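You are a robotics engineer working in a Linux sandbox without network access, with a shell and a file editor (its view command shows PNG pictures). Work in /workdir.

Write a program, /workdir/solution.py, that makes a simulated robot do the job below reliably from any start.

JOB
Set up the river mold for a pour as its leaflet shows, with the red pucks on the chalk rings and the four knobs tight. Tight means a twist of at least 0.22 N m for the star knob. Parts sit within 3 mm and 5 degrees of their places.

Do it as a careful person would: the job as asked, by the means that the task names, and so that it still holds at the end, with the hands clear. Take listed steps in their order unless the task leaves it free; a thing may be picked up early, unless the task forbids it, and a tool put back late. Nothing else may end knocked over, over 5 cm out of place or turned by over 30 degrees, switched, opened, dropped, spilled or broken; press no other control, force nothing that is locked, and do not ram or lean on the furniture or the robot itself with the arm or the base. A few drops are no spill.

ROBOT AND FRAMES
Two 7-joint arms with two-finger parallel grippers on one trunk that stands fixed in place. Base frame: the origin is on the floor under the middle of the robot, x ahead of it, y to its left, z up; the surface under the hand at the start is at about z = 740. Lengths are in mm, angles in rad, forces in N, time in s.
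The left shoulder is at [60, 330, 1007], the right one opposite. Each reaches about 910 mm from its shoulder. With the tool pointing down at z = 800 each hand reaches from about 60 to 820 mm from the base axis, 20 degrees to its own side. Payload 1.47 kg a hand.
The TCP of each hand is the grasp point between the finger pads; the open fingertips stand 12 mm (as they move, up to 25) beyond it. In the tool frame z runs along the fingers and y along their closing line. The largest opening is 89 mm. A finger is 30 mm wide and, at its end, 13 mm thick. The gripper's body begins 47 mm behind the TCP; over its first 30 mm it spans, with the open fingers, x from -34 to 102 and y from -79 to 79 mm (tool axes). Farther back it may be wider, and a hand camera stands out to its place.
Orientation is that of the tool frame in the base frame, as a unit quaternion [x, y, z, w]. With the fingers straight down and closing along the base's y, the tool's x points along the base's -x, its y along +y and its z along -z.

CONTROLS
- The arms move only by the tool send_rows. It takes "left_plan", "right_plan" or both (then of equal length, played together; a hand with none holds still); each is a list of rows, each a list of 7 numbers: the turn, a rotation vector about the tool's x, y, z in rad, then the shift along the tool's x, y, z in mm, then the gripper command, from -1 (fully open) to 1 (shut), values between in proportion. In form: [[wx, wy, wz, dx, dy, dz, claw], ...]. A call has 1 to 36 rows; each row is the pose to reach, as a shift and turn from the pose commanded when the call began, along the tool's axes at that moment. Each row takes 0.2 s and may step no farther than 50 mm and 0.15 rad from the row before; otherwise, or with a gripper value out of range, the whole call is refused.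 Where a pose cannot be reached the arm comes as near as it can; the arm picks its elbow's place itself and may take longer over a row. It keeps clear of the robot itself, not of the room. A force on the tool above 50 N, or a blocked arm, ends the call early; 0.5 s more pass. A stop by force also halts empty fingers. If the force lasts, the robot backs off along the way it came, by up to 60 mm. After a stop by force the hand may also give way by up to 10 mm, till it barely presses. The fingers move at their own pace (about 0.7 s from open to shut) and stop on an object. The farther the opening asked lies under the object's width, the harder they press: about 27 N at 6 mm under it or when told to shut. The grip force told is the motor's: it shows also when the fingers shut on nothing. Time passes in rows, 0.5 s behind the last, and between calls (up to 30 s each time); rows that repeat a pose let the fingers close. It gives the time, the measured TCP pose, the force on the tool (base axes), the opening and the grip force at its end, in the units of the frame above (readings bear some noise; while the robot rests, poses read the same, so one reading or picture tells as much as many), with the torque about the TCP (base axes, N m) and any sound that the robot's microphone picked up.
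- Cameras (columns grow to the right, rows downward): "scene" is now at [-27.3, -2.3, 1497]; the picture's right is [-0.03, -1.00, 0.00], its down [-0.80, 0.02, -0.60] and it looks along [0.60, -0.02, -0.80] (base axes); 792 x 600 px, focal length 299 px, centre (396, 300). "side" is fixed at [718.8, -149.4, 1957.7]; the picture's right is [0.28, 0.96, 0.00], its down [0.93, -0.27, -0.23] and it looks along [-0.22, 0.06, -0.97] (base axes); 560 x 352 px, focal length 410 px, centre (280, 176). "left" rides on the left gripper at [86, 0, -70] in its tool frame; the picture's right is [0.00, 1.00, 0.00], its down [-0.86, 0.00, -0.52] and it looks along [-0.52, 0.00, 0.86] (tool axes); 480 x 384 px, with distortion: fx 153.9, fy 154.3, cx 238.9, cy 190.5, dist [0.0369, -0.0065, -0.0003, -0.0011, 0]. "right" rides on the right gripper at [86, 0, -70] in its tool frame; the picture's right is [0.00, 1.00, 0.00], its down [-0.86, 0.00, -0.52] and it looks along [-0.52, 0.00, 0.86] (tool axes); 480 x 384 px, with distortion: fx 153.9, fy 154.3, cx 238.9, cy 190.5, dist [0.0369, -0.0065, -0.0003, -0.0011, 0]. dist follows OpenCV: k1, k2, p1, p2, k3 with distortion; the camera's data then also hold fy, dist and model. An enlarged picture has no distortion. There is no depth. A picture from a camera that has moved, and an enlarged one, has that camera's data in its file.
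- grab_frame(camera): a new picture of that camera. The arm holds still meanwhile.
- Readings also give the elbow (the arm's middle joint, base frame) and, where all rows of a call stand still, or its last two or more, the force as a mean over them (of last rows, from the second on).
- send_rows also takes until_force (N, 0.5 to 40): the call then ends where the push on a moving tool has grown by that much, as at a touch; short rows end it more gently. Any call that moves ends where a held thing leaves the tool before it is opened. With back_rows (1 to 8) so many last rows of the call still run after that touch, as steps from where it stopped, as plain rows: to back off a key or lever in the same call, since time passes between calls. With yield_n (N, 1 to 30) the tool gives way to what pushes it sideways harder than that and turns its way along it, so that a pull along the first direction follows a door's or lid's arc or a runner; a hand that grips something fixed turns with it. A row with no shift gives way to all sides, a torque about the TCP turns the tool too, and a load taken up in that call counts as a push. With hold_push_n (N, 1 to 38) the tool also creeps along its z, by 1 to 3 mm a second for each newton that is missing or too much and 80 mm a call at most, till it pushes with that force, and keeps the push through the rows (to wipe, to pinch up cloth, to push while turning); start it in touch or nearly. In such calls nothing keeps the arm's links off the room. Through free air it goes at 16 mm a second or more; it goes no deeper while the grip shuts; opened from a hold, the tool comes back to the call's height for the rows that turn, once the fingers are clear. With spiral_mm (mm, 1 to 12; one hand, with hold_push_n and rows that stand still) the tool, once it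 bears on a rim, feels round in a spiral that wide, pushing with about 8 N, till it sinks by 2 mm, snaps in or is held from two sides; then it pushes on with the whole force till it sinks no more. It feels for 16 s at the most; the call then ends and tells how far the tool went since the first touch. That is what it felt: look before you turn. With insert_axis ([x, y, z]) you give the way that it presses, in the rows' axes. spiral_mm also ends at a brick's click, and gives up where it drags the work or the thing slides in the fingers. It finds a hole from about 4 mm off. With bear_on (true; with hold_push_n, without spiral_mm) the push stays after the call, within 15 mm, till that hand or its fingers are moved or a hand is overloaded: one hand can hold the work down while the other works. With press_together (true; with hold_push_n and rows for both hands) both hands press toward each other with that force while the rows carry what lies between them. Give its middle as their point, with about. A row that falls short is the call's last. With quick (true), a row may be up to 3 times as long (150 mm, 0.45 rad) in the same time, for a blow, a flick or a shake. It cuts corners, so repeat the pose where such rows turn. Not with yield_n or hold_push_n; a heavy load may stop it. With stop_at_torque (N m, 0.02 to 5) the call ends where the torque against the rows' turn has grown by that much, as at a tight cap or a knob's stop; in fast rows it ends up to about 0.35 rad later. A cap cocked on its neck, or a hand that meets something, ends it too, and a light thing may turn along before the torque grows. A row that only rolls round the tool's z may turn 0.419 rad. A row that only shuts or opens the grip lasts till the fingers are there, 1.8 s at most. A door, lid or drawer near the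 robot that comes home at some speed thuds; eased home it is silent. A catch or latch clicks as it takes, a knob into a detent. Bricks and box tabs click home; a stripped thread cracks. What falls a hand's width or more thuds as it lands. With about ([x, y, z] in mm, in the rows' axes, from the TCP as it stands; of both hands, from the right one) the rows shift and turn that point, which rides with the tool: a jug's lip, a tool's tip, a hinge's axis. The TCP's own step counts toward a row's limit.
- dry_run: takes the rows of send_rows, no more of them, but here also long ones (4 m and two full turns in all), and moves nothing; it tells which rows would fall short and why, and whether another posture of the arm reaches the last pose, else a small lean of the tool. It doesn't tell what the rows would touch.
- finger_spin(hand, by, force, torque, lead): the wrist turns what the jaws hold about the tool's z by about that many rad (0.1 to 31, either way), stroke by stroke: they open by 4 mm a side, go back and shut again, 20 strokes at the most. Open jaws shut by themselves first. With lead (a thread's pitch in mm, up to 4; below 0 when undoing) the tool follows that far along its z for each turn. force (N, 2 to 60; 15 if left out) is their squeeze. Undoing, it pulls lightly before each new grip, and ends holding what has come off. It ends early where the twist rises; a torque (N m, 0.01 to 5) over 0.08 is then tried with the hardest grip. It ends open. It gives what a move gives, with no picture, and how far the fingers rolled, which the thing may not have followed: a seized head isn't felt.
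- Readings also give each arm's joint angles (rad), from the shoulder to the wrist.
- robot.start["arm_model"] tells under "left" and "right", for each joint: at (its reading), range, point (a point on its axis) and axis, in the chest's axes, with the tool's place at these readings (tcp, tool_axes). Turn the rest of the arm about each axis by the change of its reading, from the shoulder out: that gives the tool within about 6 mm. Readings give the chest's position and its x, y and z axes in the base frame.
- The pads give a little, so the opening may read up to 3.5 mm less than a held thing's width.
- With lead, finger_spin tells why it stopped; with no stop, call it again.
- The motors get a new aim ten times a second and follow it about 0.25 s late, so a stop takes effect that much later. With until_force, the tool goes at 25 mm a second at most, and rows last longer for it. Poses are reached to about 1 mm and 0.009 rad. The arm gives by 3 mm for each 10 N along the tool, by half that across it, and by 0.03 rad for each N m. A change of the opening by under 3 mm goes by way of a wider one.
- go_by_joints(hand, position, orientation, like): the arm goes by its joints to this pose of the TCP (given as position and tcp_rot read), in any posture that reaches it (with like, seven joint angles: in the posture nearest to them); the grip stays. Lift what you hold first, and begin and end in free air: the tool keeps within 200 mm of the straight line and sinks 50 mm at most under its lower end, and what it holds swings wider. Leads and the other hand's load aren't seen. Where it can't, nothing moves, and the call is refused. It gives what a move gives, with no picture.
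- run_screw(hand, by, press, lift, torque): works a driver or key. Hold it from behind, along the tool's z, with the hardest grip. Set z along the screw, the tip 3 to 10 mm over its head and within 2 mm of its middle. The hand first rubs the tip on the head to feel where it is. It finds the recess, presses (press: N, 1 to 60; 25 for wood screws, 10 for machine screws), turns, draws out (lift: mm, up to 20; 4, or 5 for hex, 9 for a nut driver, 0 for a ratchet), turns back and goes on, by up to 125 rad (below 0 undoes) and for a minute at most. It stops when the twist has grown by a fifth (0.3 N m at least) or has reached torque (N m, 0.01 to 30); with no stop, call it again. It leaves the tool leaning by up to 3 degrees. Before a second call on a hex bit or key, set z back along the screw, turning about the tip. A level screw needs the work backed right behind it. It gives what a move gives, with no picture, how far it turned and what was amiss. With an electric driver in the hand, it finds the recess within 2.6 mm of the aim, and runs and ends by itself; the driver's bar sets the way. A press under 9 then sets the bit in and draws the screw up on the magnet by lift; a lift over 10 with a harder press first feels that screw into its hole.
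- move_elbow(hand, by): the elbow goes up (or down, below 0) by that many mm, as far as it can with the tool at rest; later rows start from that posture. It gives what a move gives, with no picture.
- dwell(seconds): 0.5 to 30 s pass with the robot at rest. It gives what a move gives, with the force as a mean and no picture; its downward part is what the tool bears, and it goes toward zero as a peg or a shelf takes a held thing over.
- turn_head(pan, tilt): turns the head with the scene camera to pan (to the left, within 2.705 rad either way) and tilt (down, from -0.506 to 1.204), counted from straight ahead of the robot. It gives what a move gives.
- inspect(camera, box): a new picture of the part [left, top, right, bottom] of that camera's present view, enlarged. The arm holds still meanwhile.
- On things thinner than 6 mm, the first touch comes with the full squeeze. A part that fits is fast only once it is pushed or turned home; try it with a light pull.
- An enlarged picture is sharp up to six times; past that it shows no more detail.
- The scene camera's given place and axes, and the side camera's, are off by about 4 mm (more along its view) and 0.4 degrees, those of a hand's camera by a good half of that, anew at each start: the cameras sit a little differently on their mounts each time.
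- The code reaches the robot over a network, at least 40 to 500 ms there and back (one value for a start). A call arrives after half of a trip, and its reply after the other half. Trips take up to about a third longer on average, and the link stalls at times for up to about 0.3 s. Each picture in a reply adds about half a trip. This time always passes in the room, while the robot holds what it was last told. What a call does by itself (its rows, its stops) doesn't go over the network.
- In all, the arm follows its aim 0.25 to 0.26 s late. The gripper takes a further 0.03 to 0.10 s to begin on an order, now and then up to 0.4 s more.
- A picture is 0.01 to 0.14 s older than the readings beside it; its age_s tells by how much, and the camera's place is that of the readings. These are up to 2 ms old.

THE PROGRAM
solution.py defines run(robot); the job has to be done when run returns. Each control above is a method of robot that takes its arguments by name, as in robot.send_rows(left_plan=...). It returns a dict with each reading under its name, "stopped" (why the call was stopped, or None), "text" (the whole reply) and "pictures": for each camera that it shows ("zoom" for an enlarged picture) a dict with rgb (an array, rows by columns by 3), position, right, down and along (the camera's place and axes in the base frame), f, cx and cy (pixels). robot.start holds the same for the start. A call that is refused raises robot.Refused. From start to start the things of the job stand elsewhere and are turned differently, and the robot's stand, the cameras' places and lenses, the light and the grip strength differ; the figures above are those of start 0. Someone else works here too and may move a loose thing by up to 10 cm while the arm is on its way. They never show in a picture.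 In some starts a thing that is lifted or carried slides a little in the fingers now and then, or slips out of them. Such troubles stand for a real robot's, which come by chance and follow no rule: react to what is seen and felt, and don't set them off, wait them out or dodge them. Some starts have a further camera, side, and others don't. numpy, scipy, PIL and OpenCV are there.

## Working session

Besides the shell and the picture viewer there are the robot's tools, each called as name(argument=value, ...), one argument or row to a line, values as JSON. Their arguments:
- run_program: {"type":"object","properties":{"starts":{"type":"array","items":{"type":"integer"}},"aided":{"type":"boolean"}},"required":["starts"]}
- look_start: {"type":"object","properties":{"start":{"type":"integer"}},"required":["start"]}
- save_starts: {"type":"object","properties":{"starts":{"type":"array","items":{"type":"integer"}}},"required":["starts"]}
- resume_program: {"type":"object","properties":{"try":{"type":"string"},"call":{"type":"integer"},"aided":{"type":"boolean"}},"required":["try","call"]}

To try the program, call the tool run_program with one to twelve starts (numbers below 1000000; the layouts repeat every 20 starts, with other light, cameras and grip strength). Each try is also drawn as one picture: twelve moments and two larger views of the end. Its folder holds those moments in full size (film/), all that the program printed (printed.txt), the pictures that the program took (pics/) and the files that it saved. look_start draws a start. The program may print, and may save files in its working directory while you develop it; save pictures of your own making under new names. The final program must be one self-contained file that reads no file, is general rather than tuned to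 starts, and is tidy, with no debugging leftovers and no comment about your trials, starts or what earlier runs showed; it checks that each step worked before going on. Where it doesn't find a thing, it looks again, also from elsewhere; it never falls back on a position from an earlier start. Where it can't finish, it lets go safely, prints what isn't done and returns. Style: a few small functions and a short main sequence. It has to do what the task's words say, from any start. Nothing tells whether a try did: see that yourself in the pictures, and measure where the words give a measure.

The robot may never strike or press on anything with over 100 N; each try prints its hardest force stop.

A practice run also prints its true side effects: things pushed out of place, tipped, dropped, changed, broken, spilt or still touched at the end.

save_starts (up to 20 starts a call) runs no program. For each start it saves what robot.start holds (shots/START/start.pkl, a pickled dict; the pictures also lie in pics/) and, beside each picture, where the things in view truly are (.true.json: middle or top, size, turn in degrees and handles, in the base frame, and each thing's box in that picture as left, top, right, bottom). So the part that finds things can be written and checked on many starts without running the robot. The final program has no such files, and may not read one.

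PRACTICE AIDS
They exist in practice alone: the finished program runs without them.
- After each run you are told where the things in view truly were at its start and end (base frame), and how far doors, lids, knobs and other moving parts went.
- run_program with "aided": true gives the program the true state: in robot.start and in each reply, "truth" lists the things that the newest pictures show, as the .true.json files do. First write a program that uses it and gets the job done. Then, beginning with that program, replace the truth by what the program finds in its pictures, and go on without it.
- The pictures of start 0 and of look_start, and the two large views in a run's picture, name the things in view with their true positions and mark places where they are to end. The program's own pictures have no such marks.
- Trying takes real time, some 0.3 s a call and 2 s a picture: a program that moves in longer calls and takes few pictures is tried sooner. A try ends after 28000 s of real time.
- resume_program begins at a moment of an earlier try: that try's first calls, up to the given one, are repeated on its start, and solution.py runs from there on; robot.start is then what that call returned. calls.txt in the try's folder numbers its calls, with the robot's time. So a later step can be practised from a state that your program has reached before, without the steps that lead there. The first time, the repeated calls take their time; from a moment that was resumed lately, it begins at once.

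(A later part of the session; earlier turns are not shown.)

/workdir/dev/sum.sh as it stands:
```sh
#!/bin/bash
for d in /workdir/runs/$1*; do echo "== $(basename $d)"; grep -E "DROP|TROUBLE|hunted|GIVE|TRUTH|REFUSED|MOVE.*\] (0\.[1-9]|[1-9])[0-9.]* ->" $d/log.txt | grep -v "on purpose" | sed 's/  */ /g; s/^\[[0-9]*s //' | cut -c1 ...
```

```bash
cd /workdir; dev/sum.sh 019
```

```text
== 019_start0
#49] DROP long wall
#73] hunted long wall 0.8 [625.04 217.51 746. ] 1.57 13
#89] hunted long wall 0.89 [552.04 159.05 746. ] 1.57 15
#89] TRUTH long mold wall [552.0, 159.0, 746.0] 4.0 tilt 90
#89] TRUTH long mold wall [626.0, 218.0, 746.0] 2.0 tilt 90
#89] MOVE drag long wall left [625.7 195.52 746. ] 1.57 -> [625.7 219.52 746. ] 2.6
#99] TROUBLE a long wall does not stand upright where it was let go
#123] hunted long wall 0.73 [627.29 240.31 746. ] 1.57 20
#123] TRUTH long mold wall [552.0, 159.0, 746.0] 4.0 tilt 90
#123] TRUTH long mold wall [625.0, 240.0, 746.0] 2.0 tilt 90
#123] MOVE long wall left [550.49 180.99 746. ] 1.57 -> [385. -30.33 930.79] 4.3
#199] MOVE long wall left [628.07 218.32 746. ] 1.57 -> [475. -30.33 930.79] 3.8
#251] TROUBLE a long wall is not where it was
#254] TRUTH long mold wall [449.0, -80.0, 775.0] 90.0 tilt 180
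#366] TROUBLE a short wall is not where it was
#368] TRUTH long mold wall [449.0, -80.0, 775.0] 90.0 tilt 180
#383] TROUBLE a hand was stopped on its way
#406] hunted short wall 0.28 [822.88 69.68 760.08] 0.79 98
#420] hunted short wall 0.67 [595.67 333.98 746. ] 1.57 100
#420] TRUTH long mold wall [449.0, -80.0, 775.0] 90.0 tilt 180
#420] TRUTH short mold wall [596.0, 334.0, 746.0] 65.0 tilt 90
#420] MOVE short wall left [615.56 324.57 746. ] 1.57 -> [385. -30.33 930.79] 3.7
#751] TRUTH long mold wall [449.0, -80.0, 775.0] 90.0 tilt 180
#827] DROP knob
#851] hunted knob 0.6 [700.97 63.57 753.05] 0.74 236
#851] TRUTH long mold wall [449.0, -80.0, 775.0] 90.0 tilt 180
#851] TRUTH star knob [701.0, 64.0, 753.0] 174.0 tilt 43
#936] TROUBLE a hand was stopped as it rose
#960] hunted knob 0.36 [453.71 154.92 753.07] 0.72 264
#974] hunted knob 0.43 [455.86 155.5 753.06] 0.73 266
#990] hunted knob 0.47 [456.06 154.87 753.07] 0.72 268
#1006] hunted knob 0.42 [455.11 155.08 753.04] 0.72 270
#1022] hunted knob 0.52 [455.59 155.14 753.06] 0.72 272
#1022] TRUTH long mold wall [449.0, -80.0, 775.0] 90.0 tilt 180
#1022] TRUTH star knob [701.0, 64.0, 753.0] 174.0 tilt 43
#1022] TRUTH star knob [457.0, 156.0, 753.0] -90.0 tilt 41
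#1079] MOVE knob left [695.6 67.7 760.41] 0.74 -> [514.01 144.98 766. ] 4.9
#1142] MOVE knob left [461.92 156.95 760.59] 0.72 -> [ 445.15 -305.2 766. ] 2.9
#1229] DROP level
#1235] TRUTH long mold wall [449.0, -80.0, 775.0] 90.0 tilt 180
#1271] TRUTH long mold wall [449.0, -80.0, 775.0] 90.0 tilt 180
== 019_start1
#48] DROP long wall
#67] hunted long wall 0.76 [542.55 220.18 746. ] 1.57 13
#81] hunted long wall 0.83 [529.95 301.21 746. ] 1.57 15
#81] TRUTH long mold wall [544.0, 220.0, 746.0] 1.0 tilt 90
#81] TRUTH long mold wall [531.0, 301.0, 746.0] 0.0 tilt 90
#81] MOVE drag long wall left [543.14 198.19 746. ] 1.57 -> [558.92 259.14 746. ] 2.6
#91] TROUBLE a long wall does not stand upright where it was let go
#112] hunted long wall 0.84 [561.16 236.86 746. ] 1.57 20
#112] TRUTH long mold wall [562.0, 237.0, 746.0] 2.0 tilt 90
#112] TRUTH long mold wall [531.0, 301.0, 746.0] 0.0 tilt 90
#112] MOVE long wall left [530.04 279.21 746. ] 1.57 -> [475. -30.33 930.79] 4.4
#196] MOVE long wall left [561.9 214.88 746. ] 1.57 -> [475. -30.33 930.79] 3.9
#453] TROUBLE a place is out of reach
#470] TRUTH long mold wall [585.0, 20.0, 776.0] 90.0 tilt 11
#470] TRUTH long mold wall [449.0, 20.0, 775.0] 90.0 tilt 180
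#644] TRUTH long mold wall [585.0, 20.0, 776.0] 90.0 tilt 11
#644] TRUTH long mold wall [449.0, 20.0, 775.0] 90.0 tilt 180
#751] DROP knob
#775] hunted knob 0.48 [646.37 71.12 750. ] 3.14 228
#791] hunted knob 0.51 [645.98 71.15 750. ] 3.14 230
#791] TRUTH long mold wall [584.0, 20.0, 776.0] 90.0 tilt 10
#791] TRUTH long mold wall [449.0, 20.0, 775.0] 90.0 tilt 180
#791] TRUTH star knob [648.0, 71.0, 750.0] -131.0 tilt 180
#833] TROUBLE a knob is not where it was
#836] TRUTH long mold wall [584.0, 20.0, 776.0] 90.0 tilt 10
#836] TRUTH long mold wall [449.0, 20.0, 775.0] 90.0 tilt 180
#836] TRUTH star knob [648.0, 71.0, 750.0] -131.0 tilt 180
#867] MOVE drag knob left [645.98 71.15 740. ] 3.14 -> [674.26 42.86 740. ] 7.9
#877] TROUBLE a knob does not stand upright where it was let go
#901] hunted knob 0.54 [669.18 48.94 750. ] 3.14 260
#901] TRUTH long mold wall [584.0, 20.0, 776.0] 90.0 tilt 9
#901] TRUTH long mold wall [449.0, 20.0, 775.0] 90.0 tilt 180
#901] TRUTH star knob [670.0, 49.0, 750.0] -131.0 tilt 180
#901] MOVE knob right [669.18 48.94 740. ] 3.14 -> [453.73 245.07 758.77] 5.1
#915] TROUBLE a hand was stopped on its way
#920] TRUTH long mold wall [584.0, 20.0, 775.0] 90.0 tilt 9
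#920] TRUTH long mold wall [449.0, 20.0, 775.0] 90.0 tilt 180
#1022] TRUTH long mold wall [449.0, 20.0, 775.0] 90.0 tilt 180
== 019_start10
#208] DROP slab
#597] DROP knob
#619] hunted knob 0.54 [591.91 329.85 756.42] 1.5 195
#619] TRUTH star knob [591.0, 329.0, 757.0] -57.0 tilt 90
#675] MOVE knob left [583.45 324.57 757.1 ] 1.5 -> [515.46 195.9 766. ] 4.0
== 019_start16
#123] DROP short wall
#142] hunted short wall 0.71 [606.86 367.62 746. ] 1.57 41
#142] TRUTH short mold wall [608.0, 369.0, 746.0] 148.0 tilt 90
#169] MOVE short wall left [590.96 382.83 746. ] 1.57 -> [385. -30.33 930.79] 3.6
#308] DROP slab
#314] TRUTH short mold wall [466.0, -166.0, 775.0] 90.0 tilt 180
#374] DROP puck
#393] hunted puck 0.83 [476.08 329.4 750.55] 0.0 109
#393] TRUTH short mold wall [465.0, -166.0, 775.0] 90.0 tilt 180
#529] TROUBLE a puck is not where it was
#545] hunted puck 0.2 [487.25 526.84 867.8 ] 1.16 164
#571] hunted puck 0.1 [618.96 479.62 756.35] 0.95 168
#583] hunted puck 0.16 [572.57 702.81 756.24] 0.73 170
#607] hunted puck 0.41 [ 758.54 -172.79 767.89] 1.57 173
#621] hunted puck 0.65 [ 420.45 -106.79 791.86] 0.0 175
#621] TRUTH short mold wall [465.0, -166.0, 775.0] 90.0 tilt 180
#667] TRUTH short mold wall [465.0, -166.0, 775.0] 90.0 tilt 180
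#743] DROP knob
#767] hunted knob 0.43 [573.14 -12.33 769.72] 3.14 215
#783] hunted knob 0.55 [572.85 -12.33 769.85] 3.14 217
#783] TRUTH short mold wall [465.0, -166.0, 775.0] 90.0 tilt 180
#783] TRUTH star knob [573.0, -11.0, 769.0] -95.0 tilt 180
#885] MOVE drag knob right [572.85 -12.33 759.85] 3.14 -> [612.85 -12.33 759.85] 2.9
#895] TROUBLE a knob does not stand upright where it was let go
#919] hunted knob 0.46 [600.88 -12.99 750. ] 3.14 260
#935] hunted knob 0.46 [602.85 -13.31 750. ] 3.14 262
#951] hunted knob 0.5 [602.61 -13.48 750. ] 3.14 264
#951] TRUTH short mold wall [465.0, -166.0, 775.0] 90.0 tilt 180
#951] TRUTH star knob [602.0, -12.0, 750.0] -90.0 tilt 180
#951] MOVE drag knob right [602.61 -13.48 740. ] 3.14 -> [630.9 -41.76 740. ] 3.2
#961] TROUBLE a knob does not stand upright where it was let go
#985] hunted knob 0.53 [628.58 -36.78 750. ] 3.14 269
#985] TRUTH short mold wall [465.0, -166.0, 775.0] 90.0 tilt 180
#985] TRUTH star knob [629.0, -36.0, 750.0] -91.0 tilt 180
#985] MOVE knob left [628.58 -36.78 740. ] 3.14 -> [ 404.11 -255.64 758.77] 4.6
#998] REFUSED swing [627.2 -31.1 893.6] [ 0.11 -0.32 -0.94] [ 375.58 -255.64 891.78] [ 0.87 -0. -0.5 ] [1.4 0.68 0. 1.69 0. 0.62 1.48]
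#1009] TROUBLE row 1 steps farther than a row can; nothing moved
#1038] hunted knob 0.31 [ 733.12 -138.92 754.1 ] 1.01 279
#1054] hunted knob 0.31 [ 734.23 -138.81 753.94] 0.97 281
#1078] hunted knob 0.53 [ 733.66 -139.71 756.65] 1.55 284
#1078] TRUTH short mold wall [465.0, -166.0, 775.0] 90.0 tilt 180
#1078] TRUTH star knob [732.0, -139.0, 757.0] 133.0 tilt 90
#1078] GIVE UP no hand finds a way to bring a knob to its place
== 019_start3
#78] DROP long wall
#102] hunted long wall 0.75 [521.29 144.62 746. ] 1.57 23
#102] TRUTH long mold wall [520.0, 144.0, 746.0] -27.0 tilt 90
#102] MOVE long wall right [511.18 125.08 746. ] 1.57 -> [475. 30.33 930.79] 3.8
#551] TROUBLE a puck is not where it was
#703] TROUBLE a puck does not go into its place
#743] hunted puck 0.62 [ 512.09 -155.99 792.45] 0.0 252
#801] TROUBLE the fingers missed a puck
#825] hunted puck 0.66 [ 493.42 -153.18 792.37] 0.0 271
#847] TROUBLE a puck is not where it was
#869] hunted puck 0.65 [ 498.34 -153.86 792.96] 0.0 278
#983] TROUBLE a puck does not go into its place
#1023] hunted puck 0.56 [ 498.02 -153.04 789.43] 0.0 340
#1137] TROUBLE a puck does not go into its place
#1177] hunted puck 0.64 [ 498.34 -153.36 792.13] 0.0 402
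#1291] TROUBLE a puck does not go into its place
#1331] hunted puck 0.71 [ 497.74 -153.66 792.87] 0.0 464
#1445] TROUBLE a puck does not go into its place
#1485] hunted puck 0.58 [ 498.17 -155.16 792.25] 1.57 526
#1553] MOVE puck left [ 487.71 -151.76 792.25] 1.57 -> [464.85 145.25 768. ] 6.6
#1567] TROUBLE a place is out of reach
#1603] hunted puck 0.6 [ 499.19 -154.51 792.26] 0.0 560
#1752] DROP knob
#1771] hunted knob 0.52 [ 466.79 -356.06 753.07] 0.72 608
#1866] MOVE knob right [ 461.26 -359.65 760.58] 0.72 -> [394.85 145.16 766. ] 3.5
== 019_start4
#49] DROP long wall
#73] hunted long wall 0.84 [550.41 178.3 753.01] 1.24 13
#89] hunted long wall 0.39 [561.89 213.58 753.38] 1.22 15
#111] hunted long wall 0.34 [797.13 -19.66 756.54] 1.31 18
#127] hunted long wall 0.26 [370.97 -20.75 750.84] 1.38 20
#155] hunted long wall 0.35 [ 803.02 -127.03 754.71] 1.57 24
#173] hunted long wall 0.31 [ 507.46 -530.16 749.75] 1.41 27
#185] hunted long wall 0.4 [ 503.6 -532.29 749.68] 1.4 29
#185] TRUTH long mold wall [560.0, 214.0, 746.0] -2.0 tilt 90
#185] TRUTH long mold wall [551.0, 179.0, 753.0] -2.0 tilt 70
#185] GIVE UP no hand finds a way to bring a long wall to its place
```

```bash
cd /workdir && ls && wc -l src/*.py && cat build.sh && cat src/a_geom.py src/dbg.py
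```

```text
__pycache__
build.sh
dev
pics
runs
shots
solution.py
src
start0
  234 src/a_geom.py
  292 src/b_vision.py
  175 src/c_arm.py
  277 src/d_bench.py
   37 src/dbg.py
  278 src/e_1plan.py
  196 src/e_2handle.py
   86 src/f_main.py
   18 src/x1.py
   34 src/x2.py
   29 src/x3.py
 1656 total
#!/bin/bash
# build.sh [stages] [state.pkl] [extra.py] -> solution.py with debug lines
cd /workdir/src
cat a_geom.py dbg.py b_vision.py c_arm.py d_bench.py e_*.py f_*.py > ../solution.py
echo "STAGES = ${1:-9}" >> ../solution.py
if [ -n "$2" ] && [ "$2" != "-" ]; then python3 -c "
import sys,zlib,base64,glob
print('RESUME =',repr(base64.b64encode(zlib.compress(open(glob.glob('/workdir/runs/'+sys.argv[1])[0],'rb').read())).decode()))" "$2" >> ../solution.py; else echo "RESUME = None" >> ../solution.py; fi
[ -n "$3" ] && cat "$3" >> ../solution.py
python3 -m py_compile ../solution.py && wc -l ../solution.py
"""Sets up the river mold: walls, slabs, pucks, clamp bars, knobs and level, in the leaflet's order.

Lengths are in mm and angles in rad. A pose is a 4 x 4 matrix. A part's frame lies in the middle of
its top face with x along the part; the mold's frame lies in the middle of the base plate's top face,
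with y along the plate and the level's pocket toward -x.
"""
import collections
import contextlib
import functools
import itertools
import math
import random

import cv2
import numpy as np
from scipy.interpolate import PchipInterpolator
from scipy.optimize import least_squares
from scipy.spatial import cKDTree
from scipy.spatial.transform import Rotation

PI = math.pi
TABLE = 740.0
ROOMY = 25.0
UP = np.array([0.0, 0.0, 1.0])


# ---------------------------------------------------------------- poses

def pose(position=(0, 0, 0), turn=(0, 0, 0)):
    matrix = np.eye(4)
    matrix[:3, :3] = Rotation.from_rotvec(turn).as_matrix()
    matrix[:3, 3] = position
    return matrix


def flat(x=0.0, y=0.0, z=0.0, yaw=0.0):
    return pose((x, y, z), (0, 0, yaw))


def nudged(frame, step):
    """The frame shifted by step[:3] and turned by step[3:], in its own axes."""
    return frame @ pose(step[:3], step[3:])


def offset(frame, other):
    """The step that leads from one frame to the other."""
    between = inverse(frame) @ other
    return np.r_[between[:3, 3], Rotation.from_matrix(between[:3, :3]).as_rotvec()]


def inverse(frame):
    return np.linalg.inv(frame)


def carry_points(frame, points):
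    return np.asarray(points) @ frame[:3, :3].T + frame[:3, 3]


def raised(frame, by):
    return flat(z=by) @ frame


def yaw_of(frame):
    return math.atan2(frame[1, 0], frame[0, 0])


def tilt_of(frame):
    return math.acos(np.clip(frame[2, 2], -1, 1))


def wrap(angle, period=2 * PI):
    return (angle + period / 2) % period - period / 2


def norm(vectors):
    return np.linalg.norm(vectors, axis=-1)


def apart(frame, other):
    return norm(frame[:2, 3] - other[:2, 3])


def box(frame, low, high):
    """A solid: the pose of its middle and its half sizes."""
    low, high = np.array(low, float), np.array(high, float)
    return frame @ pose((low + high) / 2), np.abs(high - low) / 2


# ---------------------------------------------------------------- the kit

def rectangle(half_x, half_y):
    return np.array([(-half_x, -half_y), (half_x, -half_y), (half_x, half_y), (-half_x, half_y)], float)


def circle(radius, x=0.0, y=0.0, count=24):
    angles = np.arange(count) * 2 * PI / count
    return np.c_[x + radius * np.cos(angles), y + radius * np.sin(angles)]


def along_outline(outline, spacing):
    """Points along a closed outline and its direction at each."""
    points, directions = [], []
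    for start, end in zip(outline, np.roll(outline, -1, axis=0)):
        length = norm(end - start)
        count = max(1, round(length / spacing), 3 * (length > 10))
        points += [start + (end - start) * (i + 0.5) / count for i in range(count)]
        directions += [(end - start) / length] * count
    return np.array(points), np.array(directions)


def prism_edges(outline, depth, rounding):
    """Points on a prism's edges, each as: place, direction, the normals of its two faces, and whether it
    is rounded, so that it shows only against what lies behind it."""
    edges, size = [], np.abs(outline).max()
    for point, way in zip(*along_outline(outline, np.interp(size, (20, 160), (2, 6)))):
        outward = np.array([way[1], -way[0], 0])
        for z, face in ((0, UP), (-depth, -UP)):
            edges.append((*(*point, z) - 0.3 * rounding * (outward + face), *way, 0, *face, *outward, rounding > 0))
    ways = np.roll(outline, -1, axis=0) - outline
    for corner, before, after in zip(outline, np.roll(ways, 1, axis=0), ways):
        is_round, turn = size < 30, np.linalg.det([before, after]) / norm(before) / norm(after)
        if turn > 0.2 and (is_round or min(norm(before), norm(after)) > 10):
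            faces = [np.array([way[1], -way[0], 0]) / norm(way) for way in (before, after)]
            edges += [(*corner, -z, *UP, *faces[0], *faces[1], is_round) for z in np.arange(3, depth - 2, 4)]
    return edges


def drawn_edges(outline, z=0.0, face=UP):
    spacing = np.interp(np.ptp(outline, axis=0).max(), (40, 320), (2, 6))
    return [(*point, z, *way, 0, *face, *face, False) for point, way in zip(*along_outline(outline, spacing))]


def prism_skin(outline, depth):
    """Evenly spread points on a prism's faces, each with its normal."""
    pitch = np.interp(np.abs(outline).max(), (20, 160), (2, 5))
    grid = itertools.product(*[np.arange(low + pitch / 2, high, pitch) for low, high in zip(outline.min(0), outline.max(0))])
    skin = [(x, y, z, *face) for x, y in grid if cv2.pointPolygonTest(np.float32(outline), (x, y), False) > 0
            for z, face in ((0, UP), (-depth, -UP))]
    return skin + [(*point, -z, way[1], -way[0], 0) for point, way in zip(*along_outline(outline, pitch))
                   for z in np.arange(pitch / 2, depth, pitch)]


class Shape:
    """A prism, with its colours (the top's first) and the points of its edges that a camera may see."""

    def __init__(self, name, outline, height, colours, stands_out, period, marks=(), spots=(), side=None, rounding=0.0):
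        self.name, self.outline, self.height, self.period = name, np.array(outline, float), height, period
        self.colours, self.stands_out = np.reshape(colours, (-1, 3)), np.array(stands_out, np.float32)
        self.half, self.side = np.abs(self.outline).max(axis=0), side or height
        self.is_long = self.half[0] > 30
        self.levers = np.maximum((height / 2, self.half[0], self.half[0]), self.half[1])
        self.middle = pose((0, 0, -height / 2))
        self.spots = np.array(spots, float).reshape(-1, 2)
        rim, ways = along_outline(self.outline, 1.0)
        self.rim, self.outward = cKDTree(rim), ways[:, ::-1] * (1, -1)
        self.edges = np.array(sum(marks, prism_edges(self.outline, self.side, rounding)), float)
        self.skin = np.array(prism_skin(self.outline, self.side))
        self.points, self.ways = self.edges[:, :3], self.edges[:, 3:6]

    def shown_from(self, eye, chosen=slice(None)):
        """Which edge points show to a camera at that place in the shape's frame."""
        edges = self.edges[chosen]
        rays = eye[..., None, :] - edges[:, :3]
        a, b = [np.einsum("...ij,ij->...i", rays, face) / norm(rays) for face in (edges[:, 6:9], edges[:, 9:12])]
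        return (np.maximum(a, b) > 0.03) & ~((edges[:, 12] > 0) & (np.minimum(a, b) > 0.1))

    def corners(self, frame, margin=0.0):
        x, y = self.half + margin
        return carry_points(frame, list(itertools.product((-x, x), (-y, y), (margin, -self.height - margin))))

    def flipped(self, frame):
        """The pose with top and bottom exchanged."""
        return frame @ pose((0, 0, -self.side), (0, PI, 0))

    def solid(self, frame):
        return box(frame, (*-self.half, -self.height), (*self.half, 0))

    def clearance(self, frame, points):
        """How far the points keep from the shape."""
        local = carry_points(inverse(frame @ self.middle), points)
        local = local[(np.abs(local) < np.r_[self.half, self.height / 2] + ROOMY).all(axis=1)]
        beside, nearest = self.rim.query(local[:, :2])
        beside *= np.sign(((local[:, :2] - self.rim.data[nearest]) * self.outward[nearest]).sum(axis=1))
        return np.maximum(beside, np.abs(local[:, 2]) - self.height / 2).min(initial=ROOMY)


def long_wall_outline():
    notched = [(155, 6), (142.6, 6), (142.6, 2), (129.4, 2), (129.4, 6)]
    return [(-155, -6), (155, -6)] + notched + [(-x, y) for x, y in reversed(notched)]


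def slab_outline():
    widths = {-129: 44.2, -100: 42.2, -75: 38.3, -44: 33.4, -20: 36.8, 0: 43.4, 22: 46.7,
              52: 46.0, 80: 46.6, 100: 43.2, 129: 35.0}
    x = np.linspace(129, -129, 44)
    live_edge = np.c_[x, PchipInterpolator(list(widths), list(widths.values()))(x) - 23.4]
    return [(-129, -23.4), (129, -23.4), *live_edge]


def knob_outline():
    angles = np.arange(40) * 2 * PI / 40
    return (14.9 + 2.5 * np.sin(5 * angles))[:, None] * np.c_[np.cos(angles), np.sin(angles)]


def groove_outline():
    quarter = [(72.6, 155.6), (59.4, 155.6), (59.4, 142.6)]
    half = quarter + [(-x, y) for x, y in reversed(quarter)]
    return np.array(half + [(-x, -y) for x, y in half])


BRIGHT, REDDISH = (0.33, 0.33, 0.33), (1.5, -1.5, 0)
PLATE = Shape("base plate", rectangle(112, 168), 19, (1, 1, 1), BRIGHT, 2 * PI, side=18,
              marks=map(drawn_edges, [groove_outline(), rectangle(59.4, 129.4), circle(13.6, -93)]))
LONG_WALL = Shape("long wall", long_wall_outline(), 44, (1.1, 1.1, 1.1), BRIGHT, 2 * PI,
                  spots=[(x, 4) for x in (-139, -136, -133, 133, 136, 139)])
SHORT_WALL = Shape("short wall", rectangle(63.5, 6), 44, (1.1, 1.1, 1.1), BRIGHT, PI)
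SLAB = Shape("slab", slab_outline(), 22, (0.51, 0.38, 0.3), REDDISH, 2 * PI,
             marks=[drawn_edges(circle(r, x, -8.3)) for x in (-75, 75) for r in (13.9, 15.3)],
             spots=[circle(14.6, x, -8.3) for x in (-75, 75)])
PUCK = Shape("puck", circle(13.1), 22, [(0.86, 0.28, 0.26), (0.5, 0.11, 0.1)], REDDISH, 0, rounding=1.5)
BAR = Shape("clamp bar", rectangle(106, 13), 16, (0.91, 0.77, 0.6), (1, 0, -0.3), PI,
            marks=[drawn_edges(circle(5, x, count=12), *face) for x in (-90, 90) for face in ((0, UP), (-16, -UP))],
            spots=[circle(2, x) for x in (-90, 90)])
KNOB = Shape("knob", knob_outline(), 20, [(0.19, 0.2, 0.19), (0.6, 0.42, 0.15)], (0, -1.5, 0), 2 * PI / 5, side=10,
             marks=[drawn_edges(circle(5, count=16)), *[drawn_edges(circle(r), -20, -UP) for r in (4, 8.5)]])
LEVEL = Shape("level", circle(13.1), 15, [(0.94, 0.98, 0.33), (0.85, 0.72, 0.15)], (0.6, 0.6, -1.2), 0, rounding=1.5,
              marks=[drawn_edges(circle(r)) for r in (4.9, 5.5)], spots=circle(2))
STUD = Shape("stud", circle(4, count=12), 72.5, (0.8, 0.8, 0.8), BRIGHT, 0)
NUT = Shape("nut", circle(7.5, count=12), 44, (0.8, 0.8, 0.8), BRIGHT, 0)
LEAFLET_FOOT = Shape("leaflet", rectangle(210, 12), 1, (1, 1, 1), BRIGHT, PI)
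WALLS = (LONG_WALL, SHORT_WALL)
TWO_FACED = (*WALLS, PUCK, BAR)
KIT = {LONG_WALL: 2, SHORT_WALL: 2, SLAB: 2, PUCK: 4, BAR: 2, KNOB: 4, LEVEL: 1}

import pickle, time  #DBG
np.set_printoptions(precision=2, suppress=True, linewidth=220)  #DBG
class DBG:  #DBG
    n = 0; t = 0; log = []; truth = []; k = 0; t0 = time.time()  #DBG
    def say(*a):  #DBG
        with open('log.txt', 'a') as f: print(f'[{DBG.t:.0f}s #{DBG.n}]', *a, file=f)  #DBG
    def pic(name, reply): DBG.truth = reply.get('truth', [])  #DBG
    def reply(arm, r):  #DBG
        DBG.t = r['t']; DBG.n = getattr(arm.robot, '_n', 0)  #DBG
        known = ('t', 'left_', 'right_', 'chest', 'head pan', 'left joints allow', 'right joints allow')  #DBG
        extra = [l for l in r['text'].split('\n') if not l.startswith(('t:', 'stops so far') + known[1:])]  #DBG
        if extra: DBG.say('   >', arm.side, ' | '.join(extra).replace("; the commanded pose now lies on the row's line, as far along as the tool got", '').replace('the force on the tool changed by as much as was asked', 'touch'), r[arm.side + '_wrist_force'], r[arm.side + '_ft_torque'])  #DBG
    def fit(tag, shape, frame, share, pictures, solids):  #DBG
        ims = []  #DBG
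        for p in pictures:  #DBG
            im = np.clip(p.image * 215, 0, 255).astype(np.uint8)[..., ::-1].copy()  #DBG
            keep = shape.shown_from(carry_points(inverse(frame), p.frame[:3, 3])) & p.sees(carry_points(frame, shape.points), solids)  #DBG
            for u in p.project(carry_points(frame, shape.points[keep])): cv2.circle(im, (int(u[0] * 16 - 8), int(u[1] * 16 - 8)), 14, (255, 0, 255), -1, cv2.LINE_AA, 4)  #DBG
            ims.append(cv2.resize(im, (im.shape[1] * 384 // im.shape[0], 384), interpolation=cv2.INTER_AREA))  #DBG
        DBG.k += 1; im = np.hstack(ims); cv2.putText(im, f'{DBG.k} {tag} {shape.name} {share:.2f} t={DBG.t:.0f}', (5, 18), 0, 0.55, (0, 255, 255), 2)  #DBG
        cv2.imwrite(f'd{DBG.k:03d}_{tag}.jpg', im, [1, 88])  #DBG
    def save(bench, name):  #DBG
        class P(pickle.Pickler):  #DBG
            def persistent_id(self, o): return 'robot' if o is bench.robot else o.name if isinstance(o, Shape) else '@' + o.__name__ if isinstance(o, type) and o.__module__ == DBG.__module__ else None  #DBG
        n = getattr(bench.robot, '_n', 0) - 1; DBG.say('SAVED', name, n)  #DBG
        for c in [bench.head] + [a.camera for a in bench.arms]: c.lens = {k: v for k, v in c.lens.items() if k != 'rgb'} | {'rgb': np.zeros(c.lens['rgb'].shape[:2] + (0,))}  #DBG
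        with open(f'state_{n}.pkl', 'wb') as f: P(f).dump(bench)  #DBG
    def load(robot, data):  #DBG
        import io, base64, zlib  #DBG
        shapes = {s.name: s for s in globals().values() if isinstance(s, Shape)}  #DBG
        class U(pickle.Unpickler):  #DBG
            def persistent_load(self, i): return robot if i == 'robot' else globals()[i[1:]] if i[0] == '@' else shapes[i]  #DBG
        b = U(io.BytesIO(zlib.decompress(base64.b64decode(data)))).load()  #DBG
        for p in b.parts: p.is_seated = getattr(p, 'is_seated', None) or bool(getattr(p, 'seat', None))  #DBG
        return b  #DBG
def six(d): return np.r_[d[:3], np.array(d[3:]) * 1000].round(1)  #DBG
```

```bash
cd /workdir && cat src/b_vision.py
```

```text
# ---------------------------------------------------------------- seeing

class Picture:
    """An enlarged (undistorted) picture; frame is its camera's pose, with x right, y down and z along."""

    def __init__(self, data, mount=np.eye(4), white=(210, 210, 210)):
        self.given, self.arm_solids = np.eye(4), []
        self.given[:3, :3] = Rotation.from_matrix(np.c_[data["right"], data["down"], data["along"]]).as_matrix()
        self.given[:3, 3] = data["position"]
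        self.frame = self.given @ mount
        self.f, self.centre = data["f"], np.array([data["cx"], data["cy"]], float)
        self.size = np.array(data["rgb"].shape[1::-1])
        self.image = cv2.GaussianBlur(data["rgb"].astype(np.float32), (0, 0), 0.8) / np.float32(white)

    def project(self, points):
        local = carry_points(inverse(self.frame), points)
        return self.centre + self.f * local[..., :2] / np.maximum(local[..., 2:], 1e-3)

    def holds(self, pixels, margin=3):
        return ((pixels > margin) & (pixels < self.size - margin)).all(axis=-1)

    def colours(self, pixels):
        pixels = np.clip(pixels - 0.5, -9, 9999).astype(np.float32)
        return cv2.remap(self.image, pixels[..., 0], pixels[..., 1], cv2.INTER_LINEAR, borderMode=cv2.BORDER_REPLICATE)

    def sees(self, points, solids):
        """Which points lie in the picture with none of the solids before them."""
        seen = self.holds(self.project(points))
        for frame, half in (*solids, *self.arm_solids):
            into = inverse(frame)
            start = carry_points(into, points)
            ray = carry_points(into, self.frame[:3, 3]) - start + 1e-9
            first, second = (-half - start) / ray, (half - start) / ray
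            enters = np.maximum(np.minimum(first, second).max(axis=1), 1.5 / norm(ray))
            leaves = np.maximum(first, second).min(axis=1)
            seen &= (enters > leaves) | (leaves > 1)
        return seen


def edge_profiles(shape, frame, pictures, solids, reach):
    """For each visible edge point: how a step of the frame moves it across its edge (in pixels), the
    contrast found across that edge, and the size of a pixel there."""
    slopes, profiles, pixel_sizes = [np.zeros((0, 6))], [np.zeros((0, 2 * reach + 1))], [np.zeros(0)]
    for picture in pictures:
        eye = carry_points(inverse(frame), picture.frame[:3, 3])
        keep = shape.shown_from(eye) & picture.sees(carry_points(frame, shape.points), solids)
        if not keep.any():
            continue
        points = shape.points[keep]
        pixels = picture.project(carry_points(frame, points))
        along = picture.project(carry_points(frame, points + 0.1 * shape.ways[keep])) - pixels
        along /= norm(along)[:, None] + 1e-9
        across = along[:, ::-1] * (1, -1)
        moved = [picture.project(carry_points(nudged(frame, step), points)) for step in np.eye(6) * 1e-4]
        slopes.append(((np.array(moved) - pixels) * across).sum(axis=2).T / 1e-4)
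        line = pixels[:, None] + across[:, None] * np.arange(-reach - 1, reach + 2)[:, None]
        colours = sum(picture.colours(line + k * along[:, None]) for k in (-1.5, 0, 1.5)) / 3
        profiles.append(norm(colours[:, 2:] - colours[:, :-2]) / np.sqrt(norm(colours[:, 1:-1]) + 0.1))
        pixel_sizes.append(norm(points - eye) / picture.f)
    return np.vstack(slopes), np.vstack(profiles), np.concatenate(pixel_sizes)


def edge_peaks(profiles):
    """The strength (0 to 1) of the edges in contrast profiles, and where exactly they lie."""
    left, middle, right = profiles[:, :-2], profiles[:, 1:-1], profiles[:, 2:]
    is_peak = (middle >= left) & (middle > right) & (middle > 0.015)
    shift = 0.5 * (left - right) / np.minimum(left - 2 * middle + right, -1e-9)
    return is_peak * middle / (middle + 0.08), np.arange(middle.shape[1]) - middle.shape[1] // 2 + shift * is_peak


def best_step(slopes, strength, spread):
    """The step within the spread that puts the most edge points on edges, searched coarse to fine."""
    best, width = np.zeros(6), 2.0 * spread
    gain = np.sqrt((slopes ** 2).mean(axis=0))
    rows, middle = np.arange(len(slopes)), strength.shape[1] // 2
    for _ in range(3):
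        axes = np.argsort(-width * gain)[:3]
        counts = np.zeros(6, int)
        counts[axes] = np.minimum(np.ceil(width * gain)[axes], 7)
        pitch = width / np.maximum(counts, 1)
        steps = best + np.array(list(itertools.product(*[range(-n, n + 1) for n in counts]))) * pitch
        soft = strength.copy()
        tolerance = max(1, round(0.7 * (pitch * gain).max()))
        for _ in range(tolerance):
            beside = np.maximum(np.roll(soft, 1, axis=1), np.roll(soft, -1, axis=1))
            soft = np.maximum(soft, beside * 0.6 ** (1 / tolerance))
        columns = np.clip(np.rint(steps @ slopes.T).astype(int) + middle, 0, 2 * middle)
        score = soft[rows, columns].mean(axis=1) - 0.004 * ((steps / spread) ** 2).sum(axis=1)
        best, width = steps[score.argmax()], np.where(counts > 0, 1.5 * pitch, width)
        if (width * gain).max() < 2:
            break
    return best


def fit(shape, guess, spread, pictures, solids=()):
    """The pose near the guess at which the shape's edges match the pictures, and the share that does.
    The spread tells, for each of the frame's shifts and turns, how far off the guess may be."""
    spread, frame = np.array(spread, float), guess
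    slopes = edge_profiles(shape, frame, pictures, solids, 1)[0]
    if len(slopes) < 10:
        return guess, 0.0
    reach = int(min(2.5 * np.percentile(norm(slopes * spread), 90) + 4, 150))
    slopes, profiles, _ = edge_profiles(shape, frame, pictures, solids, reach)
    frame = nudged(frame, best_step(slopes, edge_peaks(profiles)[0], spread))
    for window in (2.5, 1.5, 1.0, 0.8):
        slopes, profiles, pixel_sizes = edge_profiles(shape, frame, pictures, solids, 8)
        if len(slopes) < 10:
            return guess, 0.0
        strength, places = edge_peaks(profiles)
        scale = window * np.maximum(1, 0.3 / pixel_sizes)[:, None]
        weights = strength / (1 + (places / scale) ** 2) ** 2
        rows, chosen = np.arange(len(slopes)), weights.argmax(axis=1)
        weights, misses = weights[rows, chosen], places[rows, chosen]
        trusted = slopes.T * weights * np.minimum(1, pixel_sizes / 0.5) ** 2
        pull = trusted @ misses + offset(frame, guess) / spread ** 2
        frame = nudged(frame, np.linalg.solve(trusted @ slopes + np.diag(spread ** -2), pull))
    telling = slopes[:, :2] ** 2 * pixel_sizes[:, None] ** 2 + 0.01
    return frame, (np.minimum(weights / 0.3, 1) @ telling / telling.sum(axis=0)).prod() ** 0.5


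def colour_match(colour, colours, shading=0.35):
    """From 0 to 1: how like the colour the colours are."""
    ratio = np.log((colours + 0.08) / (colour + 0.08))
    shade = ratio.mean(axis=-1)
    return np.exp(-(shade / shading) ** 2 - (norm(ratio - shade[..., None]) / 0.3) ** 2)


def top_colours(shape, frame, pictures, solids=()):
    rim, ways = along_outline(shape.outline, 8)
    points = carry_points(frame, np.c_[rim + 4.5 * ways[:, ::-1] * (-1, 1), np.zeros(len(rim))])
    return np.vstack([p.colours(p.project(points)[None])[0][p.sees(points, solids)] for p in pictures])


def plan_view(pictures, area, z, pitch):
    """The pictures laid out on the plane at height z, with x down the rows and y along the columns."""
    x, y = np.meshgrid(np.arange(*area[0], pitch), np.arange(*area[1], pitch), indexing="ij")
    points = np.stack([x, y, np.full_like(x, z)], axis=-1)
    view, best = np.zeros(points.shape, np.float32), np.full(x.shape, -np.inf)
    for picture in pictures:
        pixels = picture.project(points)
        depth = np.minimum(pixels, picture.size - pixels).min(axis=-1)
        view[depth > best] = picture.colours(pixels)[depth > best]
        best = np.maximum(best, depth)
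    return view


def candidates(shape, pictures, area, z):
    """Level poses with the top at height z at which the shape's outline and colour show best."""
    pitch = 2.0 if shape.half.max() > 30 else 1.0
    size = int(norm(shape.half) / pitch) + 2
    area = np.array(area, float) + np.array([-size, size]) * pitch
    view = plan_view(pictures, area, z, pitch)
    relief = cv2.GaussianBlur(view @ shape.stands_out, (0, 0), 0.7)
    slope = np.stack(np.gradient(relief), axis=-1)
    slope = cv2.GaussianBlur(slope / (norm(slope)[..., None] + 0.04), (0, 0), 0.7)
    features = np.dstack([slope, colour_match(shape.colours[0], view)]).astype(np.float32)
    rim, ways = along_outline(shape.outline, pitch)
    inward = ways[:, ::-1] * (-1, 1)
    period = PI if shape is LONG_WALL else shape.period
    scores, yaws = 0.0, 0.0
    for yaw in np.arange(0, period or 1e-3, 2.5 * pitch / norm(shape.half)):
        turn = flat(yaw=yaw)[:2, :2]
        template = np.zeros((2 * size + 1, 2 * size + 1, 3), np.float32)
        for depth, values in ((0, np.c_[inward @ turn.T, np.zeros(len(rim))]), (4.5, (0, 0, 0.4))):
            cells = np.rint((rim + depth * inward) @ turn.T / pitch).astype(int) + size
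            np.add.at(template, tuple(cells.T), np.divide(values, len(rim)))
        score = cv2.matchTemplate(features, template, cv2.TM_CCORR)
        scores, yaws = np.maximum(scores, score), np.where(score > scores, yaw, yaws)
    tops = np.argwhere((scores == cv2.dilate(scores, np.ones((11, 11)))) & (scores > 0.4))
    tops = sorted(map(tuple, tops), key=lambda cell: -scores[cell])
    return [flat(*(area[:, 0] + (np.array(cell) + size) * pitch), z, yaws[cell]) for cell in tops]


def spot_contrast(shape, frame, pictures, solids):
    """How much the shape's notches, holes or rings stand out from its top."""
    points = carry_points(frame, np.c_[shape.spots, np.zeros(len(shape.spots))])
    spots = np.vstack([p.colours(p.project(points)[None])[0][p.sees(points, solids)] for p in pictures])
    top = top_colours(shape, frame, pictures, solids)
    return norm(spots - np.median(top, axis=0)).mean() if len(spots) and len(top) else 0.0


def likeness(shape, frame, share, pictures, solids):
    """From 0 to 1: how sure it is that the shape lies there, by its edges and its colour."""
    colours = top_colours(shape, frame, pictures, solids)
    return share * np.minimum(colour_match(shape.colours[0], colours) / 0.4, 1).mean() if len(colours) else 0.0


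def settle(shape, guess, pictures, solids, play=2.5):
    """The pose of a part that has slid by about the play from the guess, and the share of its edges that fit."""
    upward = np.abs(guess[2, :3])
    turn = 0.8 * play / norm(shape.half) if shape.period or upward[2] < 0.9 else 0
    spread = np.r_[np.maximum(play * np.sqrt(np.abs(1 - upward ** 2)), 0.4), np.maximum(turn * upward, 0.003)]
    frame, share = fit(shape, guess, spread, pictures, solids)
    settled = flat(yaw=yaw_of(frame @ inverse(guess))) @ guess
    settled[:2, 3] = frame[:2, 3]
    return settled, share


# ---------------------------------------------------------------- finding a part in any pose

def clue_maps(shape, picture, things, pixel_size):
    """What a picture shows that no known thing explains: its edges, as vectors with twice their angle, and
    where the shape's colours stand out."""
    image = cv2.medianBlur(picture.image, 5)
    slope = cv2.Sobel(image, -1, 1, 0) + 1j * cv2.Sobel(image, -1, 0, 1)
    slope = np.sqrt((slope ** 2).sum(axis=2) / 16 / (norm(image) + 0.1))
    ridge = cv2.Canny((2000 * slope.real).astype(np.int16), (2000 * slope.imag).astype(np.int16), 30, 50, L2gradient=True)
    tint = np.minimum(np.max([colour_match(shade * colour, image, 0.4) for colour in shape.colours
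                              for shade in (1, 0.5)], axis=0) / 0.5, 1)
    tint = (tint - cv2.GaussianBlur(tint, (0, 0), 30 / pixel_size)).clip(-0.3, 0.5) * 2 - 0.5 * (1 - tint)
    for thing in things:
        edges = thing.shape.edges[thing.shape.shown_from(carry_points(inverse(thing.frame), picture.frame[:3, 3]))]
        ends = [picture.project(carry_points(thing.frame, edges[:, :3] + s * edges[:, 3:6])) for s in (-3, 3)]
        ends = np.stack(ends, axis=1).clip(-9999, 9999).astype(np.int32)
        cv2.polylines(ridge, ends, False, 0, 4)
        if colour_match(thing.shape.colours[0], shape.colours[0]) > 0.3:
            cv2.fillConvexPoly(tint, cv2.convexHull(ends.reshape(-1, 2)), 0)
    edges = (ridge > 0) * slope ** 2 / (np.abs(slope) + 1e-6) / (np.abs(slope) + EK)
    return np.dstack([edges.real, edges.imag, tint]).astype(np.float32)


def pose_scores(shape, middles, turns, picture, clues, chance):
    """How well the shape matches a picture's clues, for many poses of its middle at once."""
    axes = (turns.as_matrix().transpose(0, 2, 1) @ picture.frame[:3, :3]).astype(np.float32)
    origins = carry_points(inverse(picture.frame), middles).astype(np.float32)[:, None]
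    eyes = -(axes * origins).sum(axis=2)

    def clues_at(points):
        local = np.float32(points - shape.middle[:3, 3]) @ axes + origins
        rays = local[..., :2] / np.maximum(local[..., 2:], 1)
        return rays, cv2.remap(clues, np.float32(picture.f * rays + picture.centre - 0.5), None, cv2.INTER_LINEAR)

    chosen, skin = chance
    rays, found = clues_at(shape.points[chosen])
    ways = np.float32(shape.ways[chosen]) @ axes
    x, y = np.moveaxis(ways[..., :2] - rays * ways[..., 2:], -1, 0)
    agreement = (found[..., 0] * (y * y - x * x) - found[..., 1] * 2 * x * y) / (x * x + y * y + 1e-6)
    shown = shape.shown_from(eyes + shape.middle[:3, 3], chosen)
    facing = np.maximum(eyes / norm(eyes)[:, None] @ skin[:, 3:].T, 0)
    return (agreement.clip(-0.1, 0.8) * shown).sum(axis=1) / (shown.sum(axis=1) + 1) \
        + AW * (clues_at(skin[:, :3])[1][..., 2] * facing).mean(axis=1)


def random_rests(shape, site, radius, count, chance):
    """Middles and turns in which the shape may have come to rest near the site."""
    rolls = np.where(chance.random(count) < 0.7, chance.integers(4, size=count), 4 * chance.random(count)) * PI / 2
    pitches = chance.normal(size=count) * chance.choice([0.02, 15 / shape.half[0] if shape.is_long else 0.1], count)
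    turns = Rotation.from_euler("xyz", np.c_[rolls, pitches, chance.uniform(0, 2 * PI, count)])
    lowest = np.abs(turns.as_matrix()[:, 2]) @ np.r_[shape.half, shape.height / 2]
    heights = TABLE + lowest + chance.choice([0, 0, 0, 19, 19, 40, 57, 75], count) * chance.uniform(0.6, 1.2, count)
    return np.c_[site + chance.uniform(-radius, radius, (count, 2)), heights], turns


def hunt(shape, pictures, things, site, radius):
    """Scores and poses, near the site, in which the shape matches the pictures however it lies. Many random
    poses are scored on blurred clues; the best of each neighbourhood are varied while the blur shrinks."""
    chance = np.random.default_rng(0)
    pixel_sizes = [norm(picture.frame[:3, 3] - (*site, TABLE)) / picture.f for picture in pictures]
    clues = [clue_maps(shape, picture, things, size) for picture, size in zip(pictures, pixel_sizes)]
    middles, turns = random_rests(shape, site, radius, 150000, chance)
    for blur in (6, 5, 4, 3, 3, 2, 2, 1.5, 1, 1):
        samples = chance.permutation(len(shape.points))[:64 if blur > 3 else 128], chance.permutation(shape.skin)[:64 if blur > 3 else 128]
        scores = np.zeros(len(middles))
        for picture, clue, sigma in zip(pictures, clues, np.maximum(blur / np.array(pixel_sizes), 0.8)):
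            blurred = cv2.GaussianBlur(clue, (0, 0), sigma) * np.float32([2.5 * sigma, 2.5 * sigma, 1])
            for batch in np.array_split(np.arange(len(middles)), len(middles) // 5000):
                scores[batch] += pose_scores(shape, middles[batch], turns[batch], picture, blurred, samples) / len(pictures)
        order = np.argsort(-scores)[:5000]
        axes = turns[order].as_matrix()
        cells = np.rint(np.c_[middles[order] / max(15, shape.half[0] / 3), axes[:, :, 2], axes[:, :, 1] * shape.is_long])
        best = order[np.sort(np.unique(cells, axis=0, return_index=True)[1])][:int(50 * blur)]
        found = [(scores[i], pose(middles[i], turns[i].as_rotvec()) @ inverse(shape.middle)) for i in best[:8]]
        parents = np.repeat(best, 12000 // len(best))
        steps = chance.normal(size=(len(parents), 6)) * blur * chance.random((len(parents), 1))
        steps[::12000 // len(best)] = 0
        middles = middles[parents] + turns[parents].apply(steps[:, :3] * (1 + 3 * shape.is_long, 1, 1))
        turns = turns[parents] * Rotation.from_rotvec(1.5 * steps[:, 3:] / shape.levers)
    return found


EK, AW = 0.05, 2.0


def at_rest(shape, frame):
    """The pose, top up if both faces are alike, made level if it nearly is, and put on the table if it is near."""
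    middle = (shape.flipped(frame) if shape in TWO_FACED and frame[2, 2] < 0 else frame) @ shape.middle
    upward = max(np.vstack([np.eye(3), -np.eye(3)]), key=lambda axis: axis @ middle[2, :3])
    turn = np.cross(upward, middle[2, :3])
    frame = middle @ pose(turn=turn * (norm(turn * shape.levers) < 3)) @ inverse(shape.middle)
    gap = carry_points(frame, shape.points)[:, 2].min() - TABLE
    return raised(frame, -gap * (gap < 4))
```

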